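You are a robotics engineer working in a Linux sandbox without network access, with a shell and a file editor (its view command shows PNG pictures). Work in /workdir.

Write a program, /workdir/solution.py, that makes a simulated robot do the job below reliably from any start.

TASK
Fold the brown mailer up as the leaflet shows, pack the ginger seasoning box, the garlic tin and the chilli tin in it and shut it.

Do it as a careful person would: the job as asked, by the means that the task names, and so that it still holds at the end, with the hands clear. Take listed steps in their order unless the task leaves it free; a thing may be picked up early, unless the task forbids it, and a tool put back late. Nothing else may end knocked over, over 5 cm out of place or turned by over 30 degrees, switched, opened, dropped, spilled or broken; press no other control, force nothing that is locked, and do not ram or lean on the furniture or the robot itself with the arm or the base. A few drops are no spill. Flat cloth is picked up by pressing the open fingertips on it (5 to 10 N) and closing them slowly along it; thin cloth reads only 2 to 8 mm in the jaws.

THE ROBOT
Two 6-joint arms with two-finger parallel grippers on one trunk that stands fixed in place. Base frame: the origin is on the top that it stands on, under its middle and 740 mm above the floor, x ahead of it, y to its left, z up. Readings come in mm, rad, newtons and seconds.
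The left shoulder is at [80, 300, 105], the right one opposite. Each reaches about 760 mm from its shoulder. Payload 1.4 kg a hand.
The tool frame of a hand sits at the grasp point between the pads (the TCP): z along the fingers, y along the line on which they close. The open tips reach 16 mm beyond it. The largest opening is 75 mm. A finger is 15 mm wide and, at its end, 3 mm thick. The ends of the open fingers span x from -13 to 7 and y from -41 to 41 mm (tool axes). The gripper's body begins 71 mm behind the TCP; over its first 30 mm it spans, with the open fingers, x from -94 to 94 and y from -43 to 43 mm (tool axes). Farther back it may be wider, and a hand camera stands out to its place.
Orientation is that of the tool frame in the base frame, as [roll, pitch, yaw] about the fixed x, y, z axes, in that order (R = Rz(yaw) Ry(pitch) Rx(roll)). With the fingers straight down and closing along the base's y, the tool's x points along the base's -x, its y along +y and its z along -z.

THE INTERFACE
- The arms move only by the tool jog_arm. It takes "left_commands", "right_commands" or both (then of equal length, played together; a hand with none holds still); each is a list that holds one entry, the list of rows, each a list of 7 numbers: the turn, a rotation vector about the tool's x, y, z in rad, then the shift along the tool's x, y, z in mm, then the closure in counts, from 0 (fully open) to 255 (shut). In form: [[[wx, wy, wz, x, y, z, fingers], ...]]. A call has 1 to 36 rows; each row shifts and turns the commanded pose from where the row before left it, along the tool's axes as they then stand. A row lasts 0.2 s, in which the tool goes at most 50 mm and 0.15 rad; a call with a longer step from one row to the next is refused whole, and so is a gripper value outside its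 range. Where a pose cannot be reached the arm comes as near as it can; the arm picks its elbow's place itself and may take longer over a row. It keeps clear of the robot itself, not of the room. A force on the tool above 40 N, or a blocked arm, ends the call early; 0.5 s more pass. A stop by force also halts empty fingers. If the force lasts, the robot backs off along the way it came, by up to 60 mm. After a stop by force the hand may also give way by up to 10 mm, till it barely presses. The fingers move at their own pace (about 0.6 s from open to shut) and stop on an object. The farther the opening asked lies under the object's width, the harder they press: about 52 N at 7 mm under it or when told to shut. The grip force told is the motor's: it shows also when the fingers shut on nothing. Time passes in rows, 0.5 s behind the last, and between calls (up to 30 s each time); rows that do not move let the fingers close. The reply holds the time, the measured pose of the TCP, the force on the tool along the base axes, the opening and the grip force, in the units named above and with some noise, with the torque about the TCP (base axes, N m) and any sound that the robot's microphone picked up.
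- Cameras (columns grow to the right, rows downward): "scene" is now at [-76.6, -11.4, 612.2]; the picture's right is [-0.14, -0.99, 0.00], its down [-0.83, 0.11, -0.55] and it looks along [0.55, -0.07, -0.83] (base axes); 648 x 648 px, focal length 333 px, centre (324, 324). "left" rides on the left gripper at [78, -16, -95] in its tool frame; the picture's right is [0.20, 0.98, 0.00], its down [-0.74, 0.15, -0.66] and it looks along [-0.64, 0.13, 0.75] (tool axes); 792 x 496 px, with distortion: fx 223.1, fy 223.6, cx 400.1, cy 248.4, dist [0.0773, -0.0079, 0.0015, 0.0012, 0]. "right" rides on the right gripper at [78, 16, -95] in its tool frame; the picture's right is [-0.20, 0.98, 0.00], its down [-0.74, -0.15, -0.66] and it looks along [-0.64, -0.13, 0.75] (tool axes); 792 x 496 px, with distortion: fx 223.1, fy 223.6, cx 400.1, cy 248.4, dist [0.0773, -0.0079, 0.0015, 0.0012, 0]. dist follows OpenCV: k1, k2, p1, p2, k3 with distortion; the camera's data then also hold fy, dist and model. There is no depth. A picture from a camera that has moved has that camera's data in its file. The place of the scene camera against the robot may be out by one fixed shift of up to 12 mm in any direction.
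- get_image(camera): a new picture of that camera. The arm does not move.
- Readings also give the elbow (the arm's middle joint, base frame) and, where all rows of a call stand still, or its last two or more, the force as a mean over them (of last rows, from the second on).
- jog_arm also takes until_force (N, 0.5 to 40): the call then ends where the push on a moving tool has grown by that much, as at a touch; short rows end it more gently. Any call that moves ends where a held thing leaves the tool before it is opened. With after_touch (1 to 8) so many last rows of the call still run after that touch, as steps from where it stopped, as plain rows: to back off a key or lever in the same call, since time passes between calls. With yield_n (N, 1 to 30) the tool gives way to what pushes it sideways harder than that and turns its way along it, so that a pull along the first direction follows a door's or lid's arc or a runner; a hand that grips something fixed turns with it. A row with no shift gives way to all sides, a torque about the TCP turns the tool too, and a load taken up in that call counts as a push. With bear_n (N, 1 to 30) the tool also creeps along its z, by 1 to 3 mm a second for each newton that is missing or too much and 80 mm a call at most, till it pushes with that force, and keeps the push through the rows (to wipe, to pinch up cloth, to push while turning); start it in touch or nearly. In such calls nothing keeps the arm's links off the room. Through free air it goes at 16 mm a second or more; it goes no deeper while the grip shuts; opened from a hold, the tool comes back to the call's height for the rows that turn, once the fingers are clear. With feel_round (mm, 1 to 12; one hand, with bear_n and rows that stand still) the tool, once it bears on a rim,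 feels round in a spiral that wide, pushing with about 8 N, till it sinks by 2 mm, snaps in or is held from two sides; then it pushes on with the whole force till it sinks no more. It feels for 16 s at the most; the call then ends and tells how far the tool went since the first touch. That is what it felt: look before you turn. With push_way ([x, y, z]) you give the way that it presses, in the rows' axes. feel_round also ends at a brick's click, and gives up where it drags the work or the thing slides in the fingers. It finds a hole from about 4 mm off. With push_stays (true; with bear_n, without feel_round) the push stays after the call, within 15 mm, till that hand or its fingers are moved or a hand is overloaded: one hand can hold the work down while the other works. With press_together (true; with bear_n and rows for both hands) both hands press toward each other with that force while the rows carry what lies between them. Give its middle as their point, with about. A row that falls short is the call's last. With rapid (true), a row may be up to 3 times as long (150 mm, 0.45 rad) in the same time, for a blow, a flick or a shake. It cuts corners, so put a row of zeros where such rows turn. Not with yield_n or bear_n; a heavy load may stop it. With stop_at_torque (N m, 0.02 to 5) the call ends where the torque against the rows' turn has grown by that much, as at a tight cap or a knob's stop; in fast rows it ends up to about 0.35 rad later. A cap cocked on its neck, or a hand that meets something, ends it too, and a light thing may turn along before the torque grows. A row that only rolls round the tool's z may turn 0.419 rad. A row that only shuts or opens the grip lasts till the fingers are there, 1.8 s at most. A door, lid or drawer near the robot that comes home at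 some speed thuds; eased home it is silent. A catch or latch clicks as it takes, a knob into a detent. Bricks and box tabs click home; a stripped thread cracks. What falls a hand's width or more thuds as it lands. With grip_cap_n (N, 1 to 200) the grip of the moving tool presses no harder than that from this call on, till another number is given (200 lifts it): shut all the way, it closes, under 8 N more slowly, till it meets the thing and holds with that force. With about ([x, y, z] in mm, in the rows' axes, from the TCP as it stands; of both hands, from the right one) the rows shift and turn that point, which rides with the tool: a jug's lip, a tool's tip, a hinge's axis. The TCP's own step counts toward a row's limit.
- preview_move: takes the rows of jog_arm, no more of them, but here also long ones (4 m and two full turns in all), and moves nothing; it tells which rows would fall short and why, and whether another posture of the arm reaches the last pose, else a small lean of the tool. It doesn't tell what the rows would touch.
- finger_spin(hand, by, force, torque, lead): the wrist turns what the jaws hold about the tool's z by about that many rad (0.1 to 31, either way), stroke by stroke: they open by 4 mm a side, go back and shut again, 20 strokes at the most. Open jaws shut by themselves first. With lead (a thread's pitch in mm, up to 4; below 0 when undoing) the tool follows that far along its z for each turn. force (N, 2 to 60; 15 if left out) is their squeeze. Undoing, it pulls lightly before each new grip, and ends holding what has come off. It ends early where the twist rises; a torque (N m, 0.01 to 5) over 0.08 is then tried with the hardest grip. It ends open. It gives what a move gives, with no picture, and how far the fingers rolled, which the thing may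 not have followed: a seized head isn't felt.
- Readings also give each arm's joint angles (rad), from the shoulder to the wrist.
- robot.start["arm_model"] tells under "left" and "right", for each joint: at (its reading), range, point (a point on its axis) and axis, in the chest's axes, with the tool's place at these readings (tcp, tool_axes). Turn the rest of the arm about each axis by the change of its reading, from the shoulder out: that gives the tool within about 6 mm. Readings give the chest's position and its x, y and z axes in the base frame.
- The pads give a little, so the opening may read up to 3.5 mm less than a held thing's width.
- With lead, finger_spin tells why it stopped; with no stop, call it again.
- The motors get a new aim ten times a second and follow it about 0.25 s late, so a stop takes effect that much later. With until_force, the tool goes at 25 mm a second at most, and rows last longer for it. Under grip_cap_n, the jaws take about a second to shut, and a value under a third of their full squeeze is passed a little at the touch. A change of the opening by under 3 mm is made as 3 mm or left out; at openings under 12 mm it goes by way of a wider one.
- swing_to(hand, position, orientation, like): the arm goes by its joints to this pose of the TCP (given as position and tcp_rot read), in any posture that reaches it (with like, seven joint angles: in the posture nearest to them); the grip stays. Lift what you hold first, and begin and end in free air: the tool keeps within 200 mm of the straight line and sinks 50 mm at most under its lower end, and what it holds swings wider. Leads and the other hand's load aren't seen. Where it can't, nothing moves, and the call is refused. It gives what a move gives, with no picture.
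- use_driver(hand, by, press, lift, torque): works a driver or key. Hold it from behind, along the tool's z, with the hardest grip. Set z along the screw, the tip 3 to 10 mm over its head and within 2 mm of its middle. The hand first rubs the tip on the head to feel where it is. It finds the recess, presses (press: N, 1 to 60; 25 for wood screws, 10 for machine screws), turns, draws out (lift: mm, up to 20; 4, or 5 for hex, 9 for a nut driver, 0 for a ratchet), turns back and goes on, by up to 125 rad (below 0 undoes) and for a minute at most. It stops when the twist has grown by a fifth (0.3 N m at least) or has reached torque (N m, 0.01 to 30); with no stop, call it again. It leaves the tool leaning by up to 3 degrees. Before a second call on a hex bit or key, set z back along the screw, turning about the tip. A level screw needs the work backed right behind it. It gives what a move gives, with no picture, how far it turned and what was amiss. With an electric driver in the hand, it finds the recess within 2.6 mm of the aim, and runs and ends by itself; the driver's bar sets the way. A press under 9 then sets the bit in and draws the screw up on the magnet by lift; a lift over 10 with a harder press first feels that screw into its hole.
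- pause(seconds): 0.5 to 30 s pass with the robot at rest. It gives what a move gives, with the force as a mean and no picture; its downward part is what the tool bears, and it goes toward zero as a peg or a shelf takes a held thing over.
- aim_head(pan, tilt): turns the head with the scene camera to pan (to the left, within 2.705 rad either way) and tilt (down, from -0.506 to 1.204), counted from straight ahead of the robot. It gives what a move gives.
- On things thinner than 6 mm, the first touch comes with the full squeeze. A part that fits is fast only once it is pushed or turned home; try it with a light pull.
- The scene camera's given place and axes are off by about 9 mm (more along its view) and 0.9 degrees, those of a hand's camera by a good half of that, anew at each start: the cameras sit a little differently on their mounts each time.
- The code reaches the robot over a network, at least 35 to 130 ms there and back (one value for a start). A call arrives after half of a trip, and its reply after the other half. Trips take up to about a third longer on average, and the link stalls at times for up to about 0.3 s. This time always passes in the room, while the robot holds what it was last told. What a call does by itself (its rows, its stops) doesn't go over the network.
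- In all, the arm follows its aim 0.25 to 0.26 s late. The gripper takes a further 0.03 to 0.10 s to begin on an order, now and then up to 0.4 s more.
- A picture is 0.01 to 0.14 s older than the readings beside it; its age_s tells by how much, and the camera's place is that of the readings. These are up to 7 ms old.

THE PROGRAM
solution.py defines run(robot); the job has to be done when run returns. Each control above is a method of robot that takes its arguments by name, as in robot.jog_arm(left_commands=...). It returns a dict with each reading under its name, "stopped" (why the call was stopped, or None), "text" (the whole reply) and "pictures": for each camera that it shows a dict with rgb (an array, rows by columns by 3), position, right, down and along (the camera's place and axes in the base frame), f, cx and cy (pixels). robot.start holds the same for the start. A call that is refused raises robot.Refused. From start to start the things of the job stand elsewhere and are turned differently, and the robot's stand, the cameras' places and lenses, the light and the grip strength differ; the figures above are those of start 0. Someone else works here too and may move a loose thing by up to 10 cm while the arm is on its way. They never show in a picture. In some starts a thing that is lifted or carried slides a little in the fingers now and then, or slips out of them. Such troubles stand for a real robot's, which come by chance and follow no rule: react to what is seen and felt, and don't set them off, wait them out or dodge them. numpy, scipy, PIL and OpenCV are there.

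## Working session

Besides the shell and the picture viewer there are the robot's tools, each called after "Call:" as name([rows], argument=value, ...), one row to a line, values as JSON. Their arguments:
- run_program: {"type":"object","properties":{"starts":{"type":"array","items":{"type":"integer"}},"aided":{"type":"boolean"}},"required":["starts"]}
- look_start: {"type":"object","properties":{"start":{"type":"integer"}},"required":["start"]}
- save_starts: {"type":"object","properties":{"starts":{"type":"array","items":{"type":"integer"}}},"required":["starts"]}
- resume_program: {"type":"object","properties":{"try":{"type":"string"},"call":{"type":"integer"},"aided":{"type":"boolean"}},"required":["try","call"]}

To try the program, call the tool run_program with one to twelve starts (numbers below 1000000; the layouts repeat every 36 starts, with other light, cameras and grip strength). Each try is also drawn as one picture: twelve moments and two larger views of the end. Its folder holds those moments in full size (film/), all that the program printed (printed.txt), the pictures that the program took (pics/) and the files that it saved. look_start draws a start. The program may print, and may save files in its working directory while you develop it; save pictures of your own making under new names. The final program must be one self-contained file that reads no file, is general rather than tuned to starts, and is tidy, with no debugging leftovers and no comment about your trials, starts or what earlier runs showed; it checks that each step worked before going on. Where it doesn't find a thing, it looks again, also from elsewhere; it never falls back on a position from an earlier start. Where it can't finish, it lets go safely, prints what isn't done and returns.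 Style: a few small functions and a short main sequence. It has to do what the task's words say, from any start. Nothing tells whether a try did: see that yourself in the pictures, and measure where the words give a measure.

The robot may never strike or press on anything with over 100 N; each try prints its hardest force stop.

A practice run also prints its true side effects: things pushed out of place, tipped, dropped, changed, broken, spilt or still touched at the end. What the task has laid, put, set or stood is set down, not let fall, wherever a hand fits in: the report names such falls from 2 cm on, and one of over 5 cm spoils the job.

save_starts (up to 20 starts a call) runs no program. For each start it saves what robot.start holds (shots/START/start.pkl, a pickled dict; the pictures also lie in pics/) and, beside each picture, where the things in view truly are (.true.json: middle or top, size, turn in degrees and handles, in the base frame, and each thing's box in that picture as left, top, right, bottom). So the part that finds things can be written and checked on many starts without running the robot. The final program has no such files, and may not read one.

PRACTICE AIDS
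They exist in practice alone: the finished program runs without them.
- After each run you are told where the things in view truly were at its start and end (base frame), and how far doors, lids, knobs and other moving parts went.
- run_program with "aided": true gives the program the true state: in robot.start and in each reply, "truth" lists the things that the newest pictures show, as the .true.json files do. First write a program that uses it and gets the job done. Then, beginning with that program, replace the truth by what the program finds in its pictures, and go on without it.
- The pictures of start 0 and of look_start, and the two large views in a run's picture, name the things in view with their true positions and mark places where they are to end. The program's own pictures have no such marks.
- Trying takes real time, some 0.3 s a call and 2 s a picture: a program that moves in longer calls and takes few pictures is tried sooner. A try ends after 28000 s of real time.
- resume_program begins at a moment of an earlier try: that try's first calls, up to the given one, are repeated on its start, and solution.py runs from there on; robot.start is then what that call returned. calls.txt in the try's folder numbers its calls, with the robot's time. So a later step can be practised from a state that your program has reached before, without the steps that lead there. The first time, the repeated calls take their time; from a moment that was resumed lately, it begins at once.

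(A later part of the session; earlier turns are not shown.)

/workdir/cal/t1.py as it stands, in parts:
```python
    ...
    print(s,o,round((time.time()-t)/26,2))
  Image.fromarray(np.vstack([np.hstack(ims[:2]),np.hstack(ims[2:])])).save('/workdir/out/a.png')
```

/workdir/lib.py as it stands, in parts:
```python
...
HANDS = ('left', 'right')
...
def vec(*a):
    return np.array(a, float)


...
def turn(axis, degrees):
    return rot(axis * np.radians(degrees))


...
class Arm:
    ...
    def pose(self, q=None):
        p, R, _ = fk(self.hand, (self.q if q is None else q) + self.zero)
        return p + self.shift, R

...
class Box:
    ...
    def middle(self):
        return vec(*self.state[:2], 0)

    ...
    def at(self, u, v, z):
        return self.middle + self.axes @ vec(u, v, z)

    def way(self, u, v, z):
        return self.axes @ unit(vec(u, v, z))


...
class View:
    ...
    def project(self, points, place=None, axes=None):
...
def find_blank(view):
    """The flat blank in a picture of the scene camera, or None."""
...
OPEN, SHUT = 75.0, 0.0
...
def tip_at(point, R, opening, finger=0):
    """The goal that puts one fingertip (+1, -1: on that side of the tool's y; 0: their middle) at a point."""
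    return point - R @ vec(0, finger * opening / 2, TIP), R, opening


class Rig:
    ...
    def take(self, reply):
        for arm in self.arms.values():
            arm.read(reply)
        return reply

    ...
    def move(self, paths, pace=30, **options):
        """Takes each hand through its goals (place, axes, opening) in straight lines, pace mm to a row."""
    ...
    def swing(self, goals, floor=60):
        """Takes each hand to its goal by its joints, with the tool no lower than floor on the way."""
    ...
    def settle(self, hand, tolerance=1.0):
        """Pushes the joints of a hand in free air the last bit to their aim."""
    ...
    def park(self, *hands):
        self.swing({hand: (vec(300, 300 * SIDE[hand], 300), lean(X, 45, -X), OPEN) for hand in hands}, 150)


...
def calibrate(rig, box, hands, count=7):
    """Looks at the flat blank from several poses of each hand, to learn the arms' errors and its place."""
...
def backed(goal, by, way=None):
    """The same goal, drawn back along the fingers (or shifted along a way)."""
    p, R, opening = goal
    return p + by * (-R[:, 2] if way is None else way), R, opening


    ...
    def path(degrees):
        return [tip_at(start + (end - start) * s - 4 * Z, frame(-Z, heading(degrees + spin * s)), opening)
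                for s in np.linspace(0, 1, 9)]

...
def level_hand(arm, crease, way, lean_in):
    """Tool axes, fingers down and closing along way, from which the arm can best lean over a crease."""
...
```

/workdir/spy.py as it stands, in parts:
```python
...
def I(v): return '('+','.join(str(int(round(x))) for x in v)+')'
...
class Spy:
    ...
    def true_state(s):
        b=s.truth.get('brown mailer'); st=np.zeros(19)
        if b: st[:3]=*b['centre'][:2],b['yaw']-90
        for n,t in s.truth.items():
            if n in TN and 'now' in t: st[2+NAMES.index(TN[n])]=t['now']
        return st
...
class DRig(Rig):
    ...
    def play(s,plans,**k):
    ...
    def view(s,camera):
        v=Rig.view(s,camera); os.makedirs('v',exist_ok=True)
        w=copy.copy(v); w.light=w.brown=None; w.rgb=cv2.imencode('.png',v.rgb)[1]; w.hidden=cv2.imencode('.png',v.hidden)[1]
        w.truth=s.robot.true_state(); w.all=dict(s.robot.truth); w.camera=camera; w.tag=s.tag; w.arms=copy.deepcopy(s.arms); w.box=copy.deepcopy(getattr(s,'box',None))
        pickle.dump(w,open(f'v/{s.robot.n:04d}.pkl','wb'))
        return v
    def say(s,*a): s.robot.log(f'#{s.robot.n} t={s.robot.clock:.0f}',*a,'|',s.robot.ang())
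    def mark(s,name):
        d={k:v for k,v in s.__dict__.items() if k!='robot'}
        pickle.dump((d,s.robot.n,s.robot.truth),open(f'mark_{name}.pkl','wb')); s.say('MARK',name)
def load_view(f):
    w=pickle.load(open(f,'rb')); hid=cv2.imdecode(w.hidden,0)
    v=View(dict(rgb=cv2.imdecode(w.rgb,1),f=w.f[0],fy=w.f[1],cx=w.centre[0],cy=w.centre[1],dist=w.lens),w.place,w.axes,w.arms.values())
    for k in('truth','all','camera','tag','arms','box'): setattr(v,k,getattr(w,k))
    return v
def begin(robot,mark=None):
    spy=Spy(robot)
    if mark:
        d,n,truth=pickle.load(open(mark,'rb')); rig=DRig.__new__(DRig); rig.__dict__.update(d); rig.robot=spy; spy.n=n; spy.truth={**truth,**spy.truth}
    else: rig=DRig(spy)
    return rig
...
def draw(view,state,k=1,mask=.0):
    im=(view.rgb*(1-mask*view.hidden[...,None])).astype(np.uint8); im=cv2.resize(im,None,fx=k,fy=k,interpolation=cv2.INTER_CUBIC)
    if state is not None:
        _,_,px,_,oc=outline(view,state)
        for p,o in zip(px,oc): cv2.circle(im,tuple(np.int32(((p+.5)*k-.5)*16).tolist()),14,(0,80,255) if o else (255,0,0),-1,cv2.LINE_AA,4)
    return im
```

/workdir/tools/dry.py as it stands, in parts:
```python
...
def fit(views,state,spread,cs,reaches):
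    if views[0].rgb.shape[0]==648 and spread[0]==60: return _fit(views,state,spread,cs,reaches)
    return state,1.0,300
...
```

```bash
cd /workdir && for s in 19 20 0; do grep -v "cal\b.*MARK" runs/015_start$s/log.txt | sed 's/T([0-9,-]*)[0-9]* //' | cut -c1-120; done
```

```text
#1 t=0 found [206.8 149.2   9.4] | 
#17 t=39 cal 0.76 [203.1 146.2   9. ] [-0.   0.1 -0.1 -0.8  0.6 -1.4  0.   0.  -0.1  5.   0.3 -0.4  0.3 -0.3  0. ] | 
#17 t=39 MARK cal | 
#20 lever L(285,204,71) e(0,-1,0) F(0,0,1) g75  | 
#21 lever L(281,205,8) e(-4,1,1) F(0,0,2) g75  | 
#22 lever L(288,203,5) e(3,-2,-2) F(0,0,1) g75  | 
#23 lever L(287,203,5) e(2,-1,-2) F(1,0,0) g75  | 
#24 lever L(285,204,5) e(0,-1,-1) F(0,0,-1) g75  | 
#25 lever L(285,205,6) e(0,0,0) F(1,0,-2) g75  | 
#26 lever L(284,206,-2) e(-1,1,5) F(-2,-5,22) g75  | 
#27 lever L(283,206,-2) e(-1,1,4) F(1,-2,22) g67  | 
#29 lever L(270,202,19) e(-1,-1,0) F(-1,0,1) g34  | fr=7
#31 lever L(290,203,77) e(4,-1,-1) F(-1,0,0) g75  | fr=7
#32 t=63 look [205.7 147.3   8.9   6. ] 0.97 132 | fr=7
#33 lever L(287,205,72) e(-1,0,0) F(-1,1,-2) g75  | fr=7
#34 lever L(284,206,8) e(-3,1,1) F(0,0,0) g75  | fr=7
#35 lever L(291,204,5) e(3,-1,-1) F(0,-1,0) g75  | fr=7
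#36 lever L(290,203,5) e(2,-2,-1) F(0,0,0) g75  | fr=7
#37 lever L(288,206,6) e(1,1,-1) F(2,-1,0) g75  | fr=7
#38 lever L(286,206,7) e(-1,0,0) F(-1,0,-2) g75  | fr=7
#39 lever L(286,206,-2) e(-2,0,5) F(-3,-3,17) g74  | fr=7
#40 lever L(286,207,-2) e(-1,1,4) F(0,-2,19) g66  | fr=7
#42 lever L(273,203,18) e(0,0,0) F(-1,0,1) g29  | fr=10
#44 lever L(289,206,78) e(1,0,0) F(-2,1,-1) g75  | fr=10
#45 t=84 look [206.4 146.6   8.6   8.7] 0.97 134 | fr=10
#46 lever L(288,205,72) e(-1,0,1) F(-1,0,-2) g75  | fr=10
#47 lever L(286,204,7) e(-3,0,1) F(0,0,1) g75  | fr=10
#48 lever L(291,205,5) e(2,0,-2) F(1,-1,1) g75  | fr=10
#49 lever L(290,203,5) e(1,-2,-2) F(1,0,-1) g75  | fr=10
#50 lever L(289,205,6) e(0,1,0) F(0,-1,0) g75  | fr=10
#51 lever L(288,205,-2) e(0,0,5) F(-2,-4,19) g74  | fr=10
#52 lever L(288,206,-2) e(0,1,4) F(0,-3,19) g65  | fr=10
#54 lever L(277,202,25) e(3,0,7) F(-4,-2,10) g59  | fr=58
#56 lever L(295,203,77) e(6,-2,-1) F(-1,1,0) g75  | fr=24
#57 t=102 look [206.9 146.    8.7  23.9] 0.98 138 | fr=24
#58 t=109 wait | fr=24
#59 t=116 wait | fr=24
#60 t=122 wait | fr=24
#61 t=122 MARK front | fr=24
#1 t=0 found [261.4 115.   14.5] | 
#17 t=37 cal 0.61 [246.6 114.1  14.2] [-0.   0.5 -0.8  1.2 -0.2 -4.4  0.   0.  -0.5 -7.7  4.7  5.9  0.3 -0.5  0.1] | 
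#17 t=37 MARK cal | 
#20 lever L(322,179,71) e(-1,-1,0) F(0,0,1) g75  | 
#21 lever L(319,180,8) e(-4,0,1) F(-1,0,0) g75  | 
#22 lever L(324,178,5) e(1,-2,-2) F(0,0,1) g75  | 
#23 lever L(324,178,5) e(2,-2,-2) F(0,0,0) g75  | 
#24 lever L(323,180,6) e(1,0,-1) F(-1,0,-2) g75  | 
#25 lever L(323,180,8) e(1,0,1) F(-3,1,1) g75  | 
#26 lever L(321,182,-3) e(-2,2,6) F(-2,-2,20) g74  | 
#27 lever L(321,181,-3) e(-2,1,6) F(3,-2,20) g66  | 
#29 lever L(308,176,16) e(-1,0,-1) F(0,0,2) g30  | fr=5
#31 lever L(328,178,76) e(5,-2,-2) F(-2,1,0) g75  | fr=5
#32 t=61 look [251.4 112.9  13.7   4.9] 0.94 145 | fr=5
#33 lever L(327,178,70) e(-1,0,-1) F(-3,0,0) g75  | fr=5
#34 lever L(324,180,7) e(-4,2,0) F(-1,0,0) g75  | fr=5
#35 lever L(331,176,5) e(3,-2,-2) F(1,-2,1) g75  | fr=5
#36 lever L(330,176,5) e(2,-2,-2) F(2,-2,0) g75  | fr=5
#37 lever L(329,178,7) e(1,0,0) F(0,0,-2) g75  | fr=5
#38 lever L(327,179,-3) e(-1,1,6) F(2,-4,20) g75  | fr=5
#39 lever L(326,179,-3) e(-2,1,6) F(1,-1,19) g65  | fr=5
#41 lever L(318,176,25) e(4,1,9) F(-4,-2,12) g58  | fr=56
#43 lever L(331,177,77) e(2,-1,-1) F(-2,1,-1) g75  | fr=24
#44 t=81 look [253.8 114.9  13.6  24.3] 0.94 152 | fr=24
#45 lever L(328,179,72) e(-1,0,0) F(-1,1,-1) g72  | fr=24
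#46 lever L(325,181,7) e(-4,2,1) F(1,-1,0) g72  | fr=24
#47 lever L(331,178,5) e(2,-1,-2) F(0,0,0) g72  | fr=24
#48 lever L(331,178,5) e(2,-1,-2) F(-1,0,0) g72  | fr=24
#49 lever L(331,179,7) e(2,-1,0) F(-2,1,-1) g72  | fr=24
#50 lever L(329,180,6) e(-1,0,0) F(2,-1,0) g72  | fr=24
#51 lever L(327,181,-3) e(-2,1,5) F(3,-2,20) g72  | fr=24
#52 lever L(328,181,-2) e(-1,2,6) F(1,-3,21) g55  | fr=25
#54 lever L(319,178,23) e(6,2,10) F(-6,1,14) g51  | fr=78
#56 lever L(336,179,77) e(5,-1,-1) F(-1,0,-1) g74  | fr=38
#57 t=99 look [262.2 116.3  13.6  39.3] 0.93 154 | fr=38
#58 t=106 wait | fr=38
#59 t=113 wait | fr=38
#60 t=119 wait | fr=38
#61 t=119 MARK front | fr=38
#1 t=0 found [ 317.4 -272.3   14.4] | 
#17 t=34 cal 0.41 [ 302.5 -263.5   13.7] [ 0.  -0.  -0.4  3.6  1.8 -2.2  0.  -0.   0.8 -0.2 -3.7 -4.9 -0.2  0.2 -0.1] | 
#17 t=34 MARK cal | 
#20 lever R(380,-198,72) e(1,0,0) F(-1,0,1) g75  | 
#21 lever R(376,-200,8) e(-3,-1,1) F(0,0,2) g75  | 
#22 lever R(381,-197,5) e(2,1,-1) F(-1,1,0) g75  | 
#23 lever R(382,-195,6) e(2,3,-1) F(-2,-1,0) g75  | 
#24 lever R(380,-198,6) e(1,0,-1) F(2,2,0) g75  | 
#25 lever R(379,-198,6) e(0,0,0) F(2,1,-1) g75  | 
#26 lever R(377,-200,-2) e(-2,-1,6) F(-2,2,18) g74  | 
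#27 lever R(377,-200,-2) e(-2,-1,6) F(1,2,18) g69  | 
#29 lever R(366,-202,19) e(-1,0,1) F(2,1,1) g39  | 
#31 lever R(385,-195,77) e(6,3,-1) F(-1,-1,-1) g75  | 
#32 t=59 look [ 308.8 -265.1   12.9    0.6] 0.95 112 | 
#33 lever R(387,-202,71) e(1,-1,0) F(-2,-1,-2) g75  | 
#34 lever R(384,-204,8) e(-2,-3,2) F(0,0,0) g75  | 
#35 lever R(389,-200,5) e(3,1,-2) F(0,0,0) g75  | 
#36 lever R(390,-199,6) e(3,2,-1) F(-1,-1,0) g75  | 
#37 lever R(387,-201,6) e(0,0,-1) F(2,0,0) g75  | 
#38 lever R(385,-200,6) e(-1,1,-1) F(1,1,0) g75  | 
#39 lever R(385,-202,-2) e(-1,0,6) F(-2,3,17) g74  | 
#40 lever R(384,-202,-2) e(-3,-1,6) F(2,3,17) g70  | 
#42 lever R(375,-204,21) e(1,0,3) F(-2,1,4) g48  | fr=6
#44 lever R(393,-200,78) e(6,1,0) F(-2,-1,0) g74  | fr=6
#45 t=77 look [ 316.7 -265.    12.3    6.8] 0.97 117 | fr=6
#46 lever R(395,-203,72) e(0,-1,0) F(-3,-1,0) g74  | fr=6
#47 lever R(392,-203,7) e(-3,-1,0) F(0,0,2) g74  | fr=6
#48 lever R(397,-200,5) e(2,2,-2) F(-2,-1,-1) g74  | fr=6
#49 lever R(396,-201,5) e(1,1,-2) F(2,0,-1) g74  | fr=6
#50 lever R(397,-202,6) e(2,0,-1) F(0,0,-2) g74  | fr=6
#51 lever R(395,-201,6) e(0,1,-1) F(0,0,-1) g74  | fr=6
#52 lever R(394,-203,-2) e(-1,-1,6) F(-2,3,19) g74  | fr=6
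#53 lever R(394,-204,-3) e(-1,-2,6) F(2,4,18) g67  | fr=6
#55 lever R(384,-206,19) e(3,-1,3) F(0,0,3) g43  | fr=11
#57 lever R(402,-198,77) e(7,3,-1) F(-3,0,0) g75  | fr=11
#58 t=96 look [ 319.7 -265.7   11.7   10.9] 0.94 111 | fr=11
#59 t=103 wait | fr=11
#60 t=109 wait | fr=11
#61 t=116 wait | fr=11
#62 t=116 MARK front | fr=11
```

```bash
cd /workdir && cat > tools/v.py <<'E'
"""v.py [-c x0 y0 x1 y1] [-k scale] [-n cols] [-o t|b|n overlay] run_start:call ..."""
import sys,os,glob; sys.path.insert(0,'/workdir'); os.makedirs('/tmp/x',exist_ok=True); os.chdir('/tmp/x')
from spy import *
from PIL import Image
a=sys.argv[1:]; crop=None; k=1; cols=2; ov='n'; ims=[]; gamma=1
while a:
    x=a.pop(0)
    if x=='-c': crop=[int(a.pop(0)) for _ in range(4)]
    elif x=='-k': k=float(a.pop(0))
    elif x=='-n': cols=int(a.pop(0))
    elif x=='-o': ov=a.pop(0)
    elif x=='-g': gamma=float(a.pop(0))
    else:
        r,cs=x.split(':'); n,s=r.split('_'); d=glob.glob(f'/workdir/runs/{int(n):03d}_start{s}')+glob.glob(f'/workdir/runs/{int(n):03d}_start{s}_*')
        for c in cs.split(','):
            v=load_view(f'{d[0]}/v/{int(c):04d}.pkl'); v.rgb=(255*(v.rgb/255)**gamma).astype(np.uint8); st={'n':None,'t':v.truth,'b':v.box.state if v.box else None}[ov]
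            if ov=='t' and v.box: st=np.r_[v.box.state[:3],st[3:]]
            im=draw(v,st,k)
            if ov!='n':
                for arm in v.arms.values():
                    p,R=arm.pose()
                    for sg in(1,-1):
                        for xx in(7,-7):
                            m=(v.project(p+R@vec(xx,sg*arm.gap/2,16))+.5)*k-.5
                            if abs(m).max()<3000: cv2.circle(im,tuple(m.round().astype(int).tolist()),2,(0,255,0) if xx>0 else (0,255,255),-1)
            if crop: im=im[int(crop[1]*k):int(crop[3]*k),int(crop[0]*k):int(crop[2]*k)]
            im=np.ascontiguousarray(im); cv2.putText(im,f'{s}:{c}',(4,16),0,.55,(255,255,0),1); ims.append(im)
H=max(i.shape[0] for i in ims); W=max(i.shape[1] for i in ims); ims=[np.pad(i,((0,H-i.shape[0]),(0,W-i.shape[1]),(0,0))) for i in ims]
while len(ims)%cols: ims.append(ims[0]*0)
Image.fromarray(np.vstack([np.hstack(ims[i:i+cols]) for i in range(0,len(ims),cols)])).save('/workdir/out/a.png')
E
python3 tools/v.py -c 260 170 540 300 -k 2.5 -o b -g 0.7 15_19:28,53 15_20:28,40 15_0:28,54
```

```text
(no output)
```

View /workdir/out/a.png

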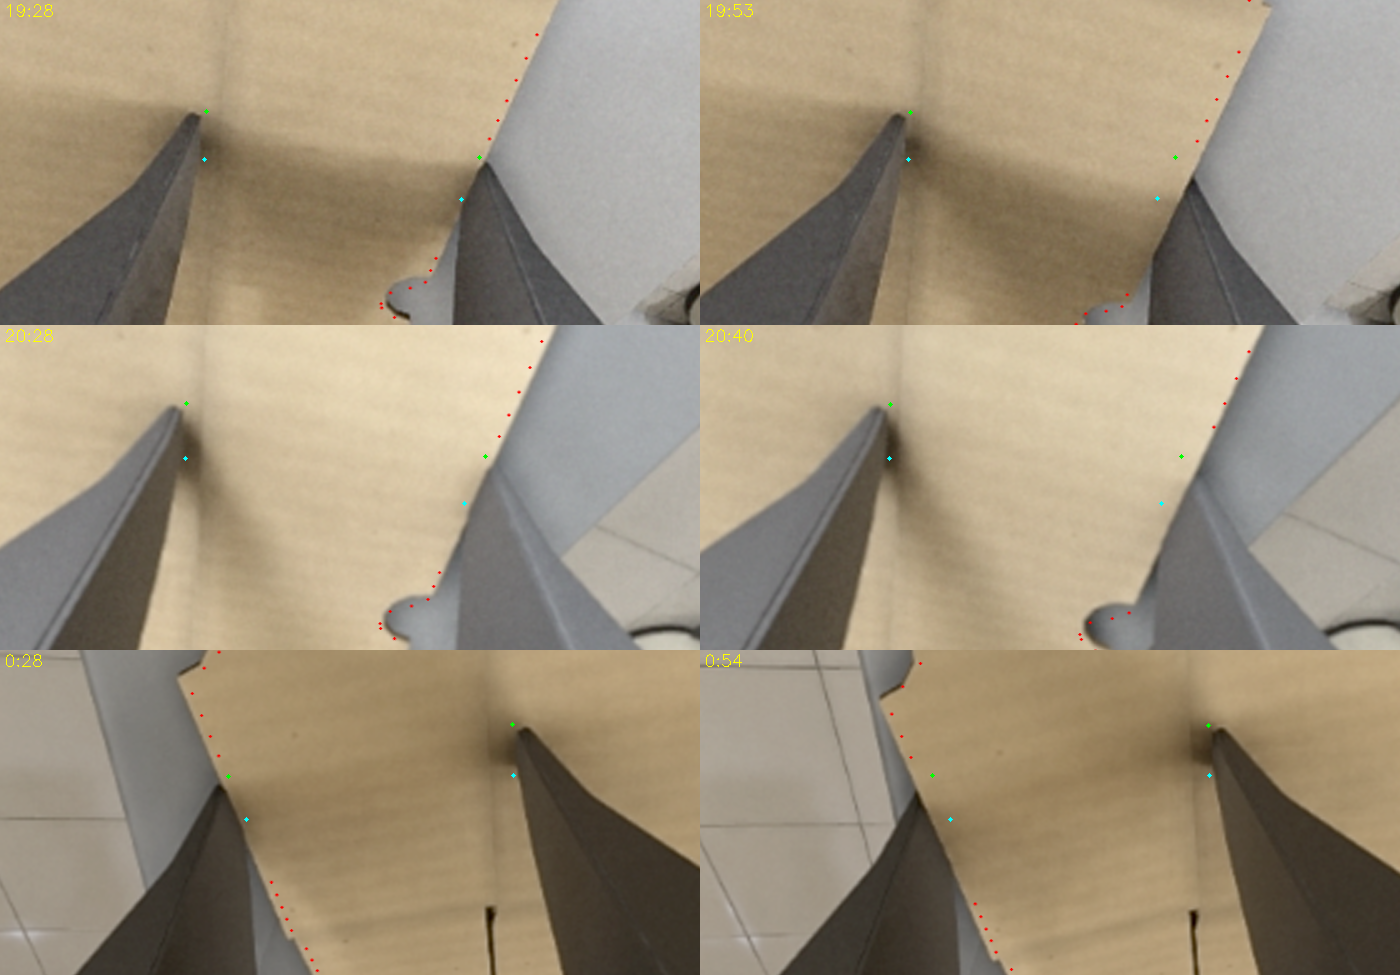

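```bash
cd /workdir && cat > solution.py <<'E'
import sys; sys.path.insert(0,'/workdir')
from spy import *
def look(rig,box,hand):
    v=rig.view(hand); box.state[3:]=rig.robot.true_state()[3:]; sp=np.zeros(19); sp[:3]=20,20,8; sp[3]=3
    st,sh,n=fit([v],box.state,sp,(1,0.3),(15,10,5,2.5)); box.state=st; rig.say('look',st[:4],round(sh,2),n)
def lever(rig,hand,crease,way,reach,lean_in,cap,deep,more):
    arm, axis = rig.arms[hand], np.cross(way, Z)
    R = level_hand(arm, crease, way, lean_in)
    inner, pivot = -np.sign(R[:, 1] @ way), crease - 4 * way + 7 * abs(R[2, 0]) * Z
    goal = tip_at(pivot, turn(axis, -2) @ R, min(reach + 14, OPEN), inner)
    rig.swing({hand: backed(goal, 70, Z)}); rig.move({hand: [backed(goal, 5, Z)]}); rig.settle(hand)
    rig.move({hand: [backed(goal, -deep, Z)]}, 4)
    rig.play({hand: [(arm.aim, SHUT)]}, hold=4, grip_cap_n=cap); gap = arm.gap; o=''
    def rec():
        p,A=arm.pose(); t=p+A@vec(0,inner*arm.gap/2,16)-crease
        return f" [{np.degrees(np.arctan2(A[:,2]@way,-A[2,2])):.0f}>{rig.robot.true_state()[3]:.0f} g{arm.gap:.0f} F{arm.force[2]:.0f} t{t@way:.0f},{t[2]:.0f}]"
    o+=rec()
    for a in range(6,lean_in+1,6):
        if rig.move({hand: [(*tip_at(pivot - (deep+more*np.sin(np.radians(a))**2) * Z, turn(axis, a) @ R, gap, inner)[:2], SHUT)]}, 20): break
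        o+=rec()
        if arm.gap<gap-22: break
    rig.say(o)
    arm.opening = wide = min(gap + 12, OPEN)
    rig.move({hand: [tip_at(pivot + 2 * Z, turn(axis, a) @ R, wide, inner), tip_at(pivot + 8 * Z, turn(axis, a - 25) @ R, OPEN, inner), tip_at(pivot + 75 * Z, R, OPEN, inner)]}, grip_cap_n=200)
def pinch(rig, hand, crease, way, reach, lean_in, wait):
    arm, axis = rig.arms[hand], np.cross(way, Z)
    R = level_hand(arm, crease, way, lean_in)
    inner, foot = -np.sign(R[:, 1] @ way), crease - 1.5 * way
    near, wide = foot + 6 * Z + (min(reach, 0) - 6) * way, min(abs(reach) + 20, OPEN)
    goal = tip_at(near, R, wide, inner)
    rig.swing({hand: backed(goal, 70, Z)}); rig.move({hand: [goal]}); rig.settle(hand, 2)
    rig.move({hand: [tip_at(foot + 6 * Z, R, SHUT)]}, 4, hold=2); rig.say('shut',arm.gap); rig.view(hand)
    rig.move({hand: [tip_at(foot + turn(axis, a) @ Z * 8 - 2 * Z, turn(axis, a) @ R, SHUT) for a in np.linspace(0, lean_in, 4)[1:]]}, 25)
    if wait: rig.take(rig.robot.pause(seconds=wait))
    rig.say('held',lean_in,wait,arm.gap,I(arm.force))
    back = turn(axis, lean_in - 35)
    rig.move({hand: [tip_at(foot + back @ Z * 8, back @ R, SHUT), tip_at(foot + back @ Z * 25, back @ R, 40), tip_at(foot + 90 * Z, R, 70)]})
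@guarded
def run(robot):
    rig=begin(robot); box=rig.box=find_blank(rig.view('scene'))
    rig.loud=False; rig.park(*HANDS); h='left' if box.middle[1]>0 else 'right'
    r=calibrate(rig,box,[h]); rig.say('cal',round(r,2),box.state[:3],rig.arms[h].error)
    cap,deep,more,wait=[(8,9,0,0),(14,14,20,0),(25,14,20,10),(10,14,30,25)][START//36]
    def geo():
        v=min((-45,45),key=lambda v:box.at(56.5,v,3)[0])
        return box.at(56.5,v,3),box.way(1,0,0),63.5*np.cos(np.radians(box['front']))
    for i in range(6):
        if box['front']>42: break
        rig.tag='lever'; lever(rig,h,*geo(),48,cap,deep,more); look(rig,box,h)
    if box['front']>35 or hasattr(lib,'DRY'):
      for a in (10,25,40,52):
        rig.tag='pinch'; pinch(rig,h,*geo(),a,wait); look(rig,box,h)
        if box['front']>95: break
    for i in range(2): rig.robot.pause(seconds=15); rig.say('wait')
    rig.view('scene'); rig.mark('front')
E
for s in 20 128; do python3 tools/dry.py $s; done
```

```text
dry time 179
dry time 182
```

```bash
cd /workdir && ls runs | tail -4 && head -5 solution.py && wc -l solution.py
```

```text
014_start21
015_start0
015_start19
015_start20
import sys; sys.path.insert(0,'/workdir')
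from spy import *
def look(rig,box,hand):
    v=rig.view(hand); box.state[3:]=rig.robot.true_state()[3:]; sp=np.zeros(19); sp[:3]=20,20,8; sp[3]=3
    st,sh,n=fit([v],box.state,sp,(1,0.3),(15,10,5,2.5)); box.state=st; rig.say('look',st[:4],round(sh,2),n)
55 solution.py
```

Call:
run_program(starts=[20,56,92,128], aided=true)

```text
start 20: the program ran to its end; ended at 237 s after 136 calls; force stops 0; side effects: none; picture: runs/016_start20/film.png
truly, at the start (base frame, mm): brown mailer middle [246.0, 115.0, 2.0], turned 105.0 degrees; ginger seasoning box middle [297.0, 403.0, 17.0], turned 33.0 degrees; brown mailer inside top [243.0, 114.0, 3.0], turned 105.0 degrees; garlic tin middle [248.0, 478.0, 17.0], turned 33.0 degrees; chilli tin middle [199.0, 553.0, 17.0], turned 33.0 degrees; brown mailer right front ear middle [300.0, 253.0, 2.0], turned to -0.0 degrees (shut 90.0, open 0.0); brown mailer front wall middle [331.0, 137.0, 2.0], turned to 0.0 degrees (shut 90.0, open 0.0); brown mailer right outer wall middle [213.0, 241.0, 2.0], turned to -0.0 degrees (shut 90.0, open 0.0); brown mailer right wall top middle [204.0, 274.0, 2.0], turned to 0.0 degrees (shut 90.0, open 0.0); brown mailer right inner wall middle [196.0, 307.0, 2.0], turned to 0.0 degrees (shut 90.0, open 0.0); white prep board middle [248.0, 478.0, 4.0], turned 33.0 degrees; brown mailer left inner wall middle [297.0, -78.0, 2.0], turned to 0.0 degrees (shut 90.0, open 0.0); brown mailer left wall top middle [288.0, -44.0, 2.0], turned to 0.0 degrees (shut 90.0, open 0.0); brown mailer left front ear middle [361.0, 21.0, 2.0], turned to -0.0 degrees (shut 90.0, open 0.0); brown mailer right back ear middle [132.0, 209.0, 2.0], turned to 0.0 degrees (shut 90.0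, open 0.0); brown mailer left outer wall middle [280.0, -11.0, 2.0], turned to -0.0 degrees (shut 90.0, open 0.0)
truly, at the end (base frame, mm): brown mailer middle [265.0, 113.0, 2.0], turned 107.0 degrees; ginger seasoning box middle [300.0, 405.0, 17.0], turned 34.0 degrees; brown mailer inside top [261.0, 111.0, 3.0], turned 107.0 degrees; chilli tin middle [200.0, 554.0, 17.0], turned 34.0 degrees; brown mailer front wall middle [328.0, 131.0, 32.0], turned to 73.4 degrees (shut 90.0, open 0.0); brown mailer right front ear middle [294.0, 246.0, 30.0], turned to -1.1 degrees (shut 90.0, open 0.0); brown mailer right outer wall middle [228.0, 237.0, 2.0], turned to -0.0 degrees (shut 90.0, open 0.0); brown mailer right wall top middle [218.0, 271.0, 2.0], turned to 0.0 degrees (shut 90.0, open 0.0); brown mailer left front ear middle [362.0, 16.0, 30.0], turned to -1.1 degrees (shut 90.0, open 0.0); brown mailer back wall middle [181.0, 87.0, 2.0], turned to 0.0 degrees (shut 90.0, open 0.0); brown mailer right back ear middle [148.0, 203.0, 2.0], turned to 0.4 degrees (shut 90.0, open 0.0); brown mailer right inner wall middle [209.0, 303.0, 2.0], turned to 0.1 degrees (shut 90.0, open 0.0); brown mailer left outer wall middle [302.0, -12.0, 2.0], turned to 0.0 degrees (shut 90.0, open 0.0); brown mailer left wall top middle [312.0, -45.0, 2.0], turned to -0.0 degrees (shut 90.0, open 0.0); brown mailer left back ear middle [216.0, -27.0, 2.0], turned to 0.3 degrees (shut 90.0, open 0.0); brown mailer lid middle [98.0, 63.0, 2.0], turned to 0.0 degrees (shut 90.0, open 0.0)
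truly, parts that move: brown mailer right front ear turns from 90 (shut) to 0 (open) degrees: -0 at the start, -4.1 to -0 on the way, -1.1 at the end; brown mailer front wall turns from 90 (shut) to 0 (open) degrees: 0 at the start, 0 to 140 on the way, 73.4 at the end; brown mailer right outer wall turns from 90 (shut) to 0 (open) degrees: -0 at the start, -0 to 0.9 on the way, -0 at the end; brown mailer right wall top turns from 90 (shut) to 0 (open) degrees: 0 at the start, 0 to 0.2 on the way, 0 at the end; brown mailer right inner wall turns from 90 (shut) to 0 (open) degrees: 0 at the start, 0 to 0.2 on the way, 0.1 at the end; brown mailer left inner wall turns from 90 (shut) to 0 (open) degrees: 0 at the start, 0 to 0 on the way, 0 at the end; brown mailer left wall top turns from 90 (shut) to 0 (open) degrees: 0 at the start, -0.1 to 0 on the way, -0 at the end; brown mailer left front ear turns from 90 (shut) to 0 (open) degrees: -0 at the start, -4.1 to -0 on the way, -1.1 at the end

start 56: the program ran to its end; ended at 232 s after 141 calls; force stops 5, the hardest at 40 N; side effects: none; picture: runs/016_start56/film.png
truly, at the start (base frame, mm): brown mailer middle [246.0, 115.0, 2.0], turned 105.0 degrees; ginger seasoning box middle [297.0, 403.0, 17.0], turned 33.0 degrees; brown mailer inside top [243.0, 114.0, 3.0], turned 105.0 degrees; garlic tin middle [248.0, 478.0, 17.0], turned 33.0 degrees; chilli tin middle [199.0, 553.0, 17.0], turned 33.0 degrees; brown mailer right front ear middle [300.0, 253.0, 2.0], turned to -0.0 degrees (shut 90.0, open 0.0); brown mailer front wall middle [331.0, 137.0, 2.0], turned to 0.0 degrees (shut 90.0, open 0.0); brown mailer right outer wall middle [213.0, 241.0, 2.0], turned to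 -0.0 degrees (shut 90.0, open 0.0); brown mailer right wall top middle [204.0, 274.0, 2.0], turned to 0.0 degrees (shut 90.0, open 0.0); brown mailer right inner wall middle [196.0, 307.0, 2.0], turned to 0.0 degrees (shut 90.0, open 0.0); white prep board middle [248.0, 478.0, 4.0], turned 33.0 degrees; brown mailer left inner wall middle [297.0, -78.0, 2.0], turned to 0.0 degrees (shut 90.0, open 0.0); brown mailer left wall top middle [288.0, -44.0, 2.0], turned to 0.0 degrees (shut 90.0, open 0.0); brown mailer left front ear middle [361.0, 21.0, 2.0], turned to -0.0 degrees (shut 90.0, open 0.0); brown mailer right back ear middle [132.0, 209.0, 2.0], turned to 0.0 degrees (shut 90.0, open 0.0); brown mailer left outer wall middle [280.0, -11.0, 2.0], turned to -0.0 degrees (shut 90.0, open 0.0)
truly, at the end (base frame, mm): brown mailer middle [261.0, 111.0, 2.0], turned 108.0 degrees; ginger seasoning box middle [302.0, 406.0, 17.0], turned 34.0 degrees; brown mailer inside top [257.0, 110.0, 3.0], turned 108.0 degrees; chilli tin middle [200.0, 554.0, 17.0], turned 35.0 degrees; brown mailer front wall middle [323.0, 131.0, 32.0], turned to 73.7 degrees (shut 90.0, open 0.0); brown mailer right front ear middle [287.0, 246.0, 30.0], turned to -1.1 degrees (shut 90.0, open 0.0); brown mailer right outer wall middle [222.0, 235.0, 2.0], turned to 0.3 degrees (shut 90.0, open 0.0); brown mailer right wall top middle [211.0, 269.0, 2.0], turned to 0.2 degrees (shut 90.0, open 0.0); brown mailer left front ear middle [359.0, 17.0, 30.0], turned to -1.1 degrees (shut 90.0, open 0.0); brown mailer back wall middle [177.0, 85.0, 2.0], turned to 0.0 degrees (shut 90.0, open 0.0); brown mailer right back ear middle [142.0, 200.0, 2.0], turned to 0.9 degrees (shut 90.0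, open 0.0); brown mailer right inner wall middle [201.0, 301.0, 2.0], turned to 0.3 degrees (shut 90.0, open 0.0); brown mailer left outer wall middle [300.0, -13.0, 2.0], turned to 0.0 degrees (shut 90.0, open 0.0); brown mailer left wall top middle [311.0, -46.0, 2.0], turned to 0.0 degrees (shut 90.0, open 0.0); brown mailer left back ear middle [214.0, -29.0, 2.0], turned to 0.3 degrees (shut 90.0, open 0.0); brown mailer lid middle [94.0, 59.0, 2.0], turned to 0.0 degrees (shut 90.0, open 0.0)
truly, parts that move: brown mailer right front ear turns from 90 (shut) to 0 (open) degrees: -0 at the start, -10 to -0 on the way, -1.1 at the end; brown mailer front wall turns from 90 (shut) to 0 (open) degrees: 0 at the start, 0 to 140.7 on the way, 73.7 at the end; brown mailer right outer wall turns from 90 (shut) to 0 (open) degrees: -0 at the start, -0 to 1.3 on the way, 0.3 at the end; brown mailer right wall top turns from 90 (shut) to 0 (open) degrees: 0 at the start, 0 to 0.4 on the way, 0.2 at the end; brown mailer right inner wall turns from 90 (shut) to 0 (open) degrees: 0 at the start, 0 to 0.4 on the way, 0.3 at the end; brown mailer left inner wall turns from 90 (shut) to 0 (open) degrees: 0 at the start, 0 to 0 on the way, 0 at the end; brown mailer left wall top turns from 90 (shut) to 0 (open) degrees: 0 at the start, -0.2 to 0 on the way, 0 at the end; brown mailer left front ear turns from 90 (shut) to 0 (open) degrees: -0 at the start, -10 to -0 on the way, -1.1 at the end

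start 92: the program ran to its end; ended at 183 s after 104 calls; force stops 8, the hardest at 44 N; side effects: none; picture: runs/016_start92/film.png
truly, at the start (base frame, mm): brown mailer middle [246.0, 115.0, 2.0], turned 105.0 degrees; ginger seasoning box middle [297.0, 403.0, 17.0], turned 33.0 degrees; brown mailer inside top [243.0, 114.0, 3.0], turned 105.0 degrees; garlic tin middle [248.0, 478.0, 17.0], turned 33.0 degrees; chilli tin middle [199.0, 553.0, 17.0], turned 33.0 degrees; brown mailer right front ear middle [300.0, 253.0, 2.0], turned to -0.0 degrees (shut 90.0, open 0.0); brown mailer front wall middle [331.0, 137.0, 2.0], turned to 0.0 degrees (shut 90.0, open 0.0); brown mailer right outer wall middle [213.0, 241.0, 2.0], turned to -0.0 degrees (shut 90.0, open 0.0); brown mailer right wall top middle [204.0, 274.0, 2.0], turned to 0.0 degrees (shut 90.0, open 0.0); brown mailer right inner wall middle [196.0, 307.0, 2.0], turned to 0.0 degrees (shut 90.0, open 0.0); white prep board middle [248.0, 478.0, 4.0], turned 33.0 degrees; brown mailer left inner wall middle [297.0, -78.0, 2.0], turned to 0.0 degrees (shut 90.0, open 0.0); brown mailer left wall top middle [288.0, -44.0, 2.0], turned to 0.0 degrees (shut 90.0, open 0.0); brown mailer left front ear middle [361.0, 21.0, 2.0], turned to -0.0 degrees (shut 90.0, open 0.0); brown mailer right back ear middle [132.0, 209.0, 2.0], turned to 0.0 degrees (shut 90.0, open 0.0); brown mailer left outer wall middle [280.0, -11.0, 2.0], turned to -0.0 degrees (shut 90.0, open 0.0)
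truly, at the end (base frame, mm): brown mailer middle [256.0, 103.0, 2.0], turned 105.0 degrees; brown mailer inside top [253.0, 102.0, 3.0], turned 105.0 degrees; garlic tin middle [248.0, 478.0, 17.0], turned 33.0 degrees; chilli tin middle [199.0, 554.0, 17.0], turned 33.0 degrees; brown mailer front wall middle [340.0, 125.0, 11.0], turned to 17.5 degrees (shut 90.0, open 0.0); brown mailer right front ear middle [308.0, 241.0, 11.0], turned to 0.1 degrees (shut 90.0, open 0.0); brown mailer right outer wall middle [223.0, 229.0, 2.0], turned to 0.5 degrees (shut 90.0, open 0.0); brown mailer right wall top middle [214.0, 262.0, 2.0], turned to -0.0 degrees (shut 90.0, open 0.0); brown mailer left front ear middle [370.0, 9.0, 11.0], turned to 0.0 degrees (shut 90.0, open 0.0); brown mailer right inner wall middle [205.0, 296.0, 2.0], turned to -0.0 degrees (shut 90.0, open 0.0); brown mailer back wall middle [171.0, 80.0, 2.0], turned to -0.0 degrees (shut 90.0, open 0.0); brown mailer right back ear middle [142.0, 197.0, 2.0], turned to 0.7 degrees (shut 90.0, open 0.0); brown mailer left outer wall middle [290.0, -23.0, 2.0], turned to 0.2 degrees (shut 90.0, open 0.0); brown mailer left wall top middle [299.0, -56.0, 2.0], turned to -0.2 degrees (shut 90.0, open 0.0); brown mailer left back ear middle [204.0, -35.0, 2.0], turned to 0.3 degrees (shut 90.0, open 0.0); brown mailer left inner wall middle [308.0, -89.0, 2.0], turned to -0.1 degrees (shut 90.0, open 0.0)
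truly, parts that move: brown mailer right front ear turns from 90 (shut) to 0 (open) degrees: -0 at the start, -0 to 0.1 on the way, 0.1 at the end; brown mailer front wall turns from 90 (shut) to 0 (open) degrees: 0 at the start, 0 to 42.6 on the way, 17.5 at the end; brown mailer right outer wall turns from 90 (shut) to 0 (open) degrees: -0 at the start, -0 to 0.7 on the way, 0.5 at the end; brown mailer right wall top turns from 90 (shut) to 0 (open) degrees: 0 at the start, -0.1 to 0 on the way, -0 at the end; brown mailer right inner wall turns from 90 (shut) to 0 (open) degrees: 0 at the start, -0.1 to 0 on the way, -0 at the end; brown mailer left inner wall turns from 90 (shut) to 0 (open) degrees: 0 at the start, -0.1 to 0 on the way, -0.1 at the end; brown mailer left wall top turns from 90 (shut) to 0 (open) degrees: 0 at the start, -0.2 to 0 on the way, -0.2 at the end; brown mailer left front ear turns from 90 (shut) to 0 (open) degrees: -0 at the start, -0 to -0 on the way, 0 at the end

start 128: the program ran to its end; ended at 181 s after 96 calls; force stops 6, the hardest at 45 N; side effects: none; picture: runs/016_start128/film.png
truly, at the start (base frame, mm): brown mailer middle [246.0, 115.0, 2.0], turned 105.0 degrees; ginger seasoning box middle [297.0, 403.0, 17.0], turned 33.0 degrees; brown mailer inside top [243.0, 114.0, 3.0], turned 105.0 degrees; garlic tin middle [248.0, 478.0, 17.0], turned 33.0 degrees; chilli tin middle [199.0, 553.0, 17.0], turned 33.0 degrees; brown mailer right front ear middle [300.0, 253.0, 2.0], turned to -0.0 degrees (shut 90.0, open 0.0); brown mailer front wall middle [331.0, 137.0, 2.0], turned to 0.0 degrees (shut 90.0, open 0.0); brown mailer right outer wall middle [213.0, 241.0, 2.0], turned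 to -0.0 degrees (shut 90.0, open 0.0); brown mailer right wall top middle [204.0, 274.0, 2.0], turned to 0.0 degrees (shut 90.0, open 0.0); brown mailer right inner wall middle [196.0, 307.0, 2.0], turned to 0.0 degrees (shut 90.0, open 0.0); white prep board middle [248.0, 478.0, 4.0], turned 33.0 degrees; brown mailer left inner wall middle [297.0, -78.0, 2.0], turned to 0.0 degrees (shut 90.0, open 0.0); brown mailer left wall top middle [288.0, -44.0, 2.0], turned to 0.0 degrees (shut 90.0, open 0.0); brown mailer left front ear middle [361.0, 21.0, 2.0], turned to -0.0 degrees (shut 90.0, open 0.0); brown mailer right back ear middle [132.0, 209.0, 2.0], turned to 0.0 degrees (shut 90.0, open 0.0); brown mailer left outer wall middle [280.0, -11.0, 2.0], turned to -0.0 degrees (shut 90.0, open 0.0)
truly, at the end (base frame, mm): brown mailer middle [282.0, 93.0, 2.0], turned 106.0 degrees; brown mailer inside top [278.0, 92.0, 3.0], turned 106.0 degrees; garlic tin middle [248.0, 478.0, 17.0], turned 33.0 degrees; chilli tin middle [199.0, 553.0, 17.0], turned 33.0 degrees; brown mailer front wall middle [366.0, 117.0, 6.0], turned to 8.5 degrees (shut 90.0, open 0.0); brown mailer right front ear middle [331.0, 232.0, 6.0], turned to 0.1 degrees (shut 90.0, open 0.0); brown mailer right outer wall middle [246.0, 218.0, 2.0], turned to 0.0 degrees (shut 90.0, open 0.0); brown mailer right wall top middle [236.0, 251.0, 2.0], turned to -0.0 degrees (shut 90.0, open 0.0); brown mailer right inner wall middle [227.0, 284.0, 2.0], turned to -0.0 degrees (shut 90.0, open 0.0); brown mailer left front ear middle [398.0, 2.0, 6.0], turned to -0.0 degrees (shut 90.0, open 0.0); brown mailer back wall middle [197.0, 69.0, 2.0], turned to -0.0 degrees (shut 90.0, open 0.0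); brown mailer right back ear middle [165.0, 184.0, 2.0], turned to 0.0 degrees (shut 90.0, open 0.0); brown mailer left outer wall middle [318.0, -32.0, 2.0], turned to 0.1 degrees (shut 90.0, open 0.0); brown mailer left wall top middle [328.0, -65.0, 2.0], turned to -0.1 degrees (shut 90.0, open 0.0); brown mailer left back ear middle [232.0, -46.0, 2.0], turned to 0.1 degrees (shut 90.0, open 0.0); brown mailer lid middle [114.0, 45.0, 2.0], turned to 0.1 degrees (shut 90.0, open 0.0)
truly, parts that move: brown mailer right front ear turns from 90 (shut) to 0 (open) degrees: -0 at the start, -0 to 0.1 on the way, 0.1 at the end; brown mailer front wall turns from 90 (shut) to 0 (open) degrees: 0 at the start, 0 to 24.3 on the way, 8.5 at the end; brown mailer right outer wall turns from 90 (shut) to 0 (open) degrees: -0 at the start, -0 to 0.2 on the way, 0 at the end; brown mailer right wall top turns from 90 (shut) to 0 (open) degrees: 0 at the start, -0.1 to 0 on the way, -0 at the end; brown mailer right inner wall turns from 90 (shut) to 0 (open) degrees: 0 at the start, 0 to 0 on the way, -0 at the end; brown mailer left inner wall turns from 90 (shut) to 0 (open) degrees: 0 at the start, 0 to 0 on the way, 0 at the end; brown mailer left wall top turns from 90 (shut) to 0 (open) degrees: 0 at the start, -0.1 to 0 on the way, -0.1 at the end; brown mailer left front ear turns from 90 (shut) to 0 (open) degrees: -0 at the start, -0 to -0 on the way, -0 at the end
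```

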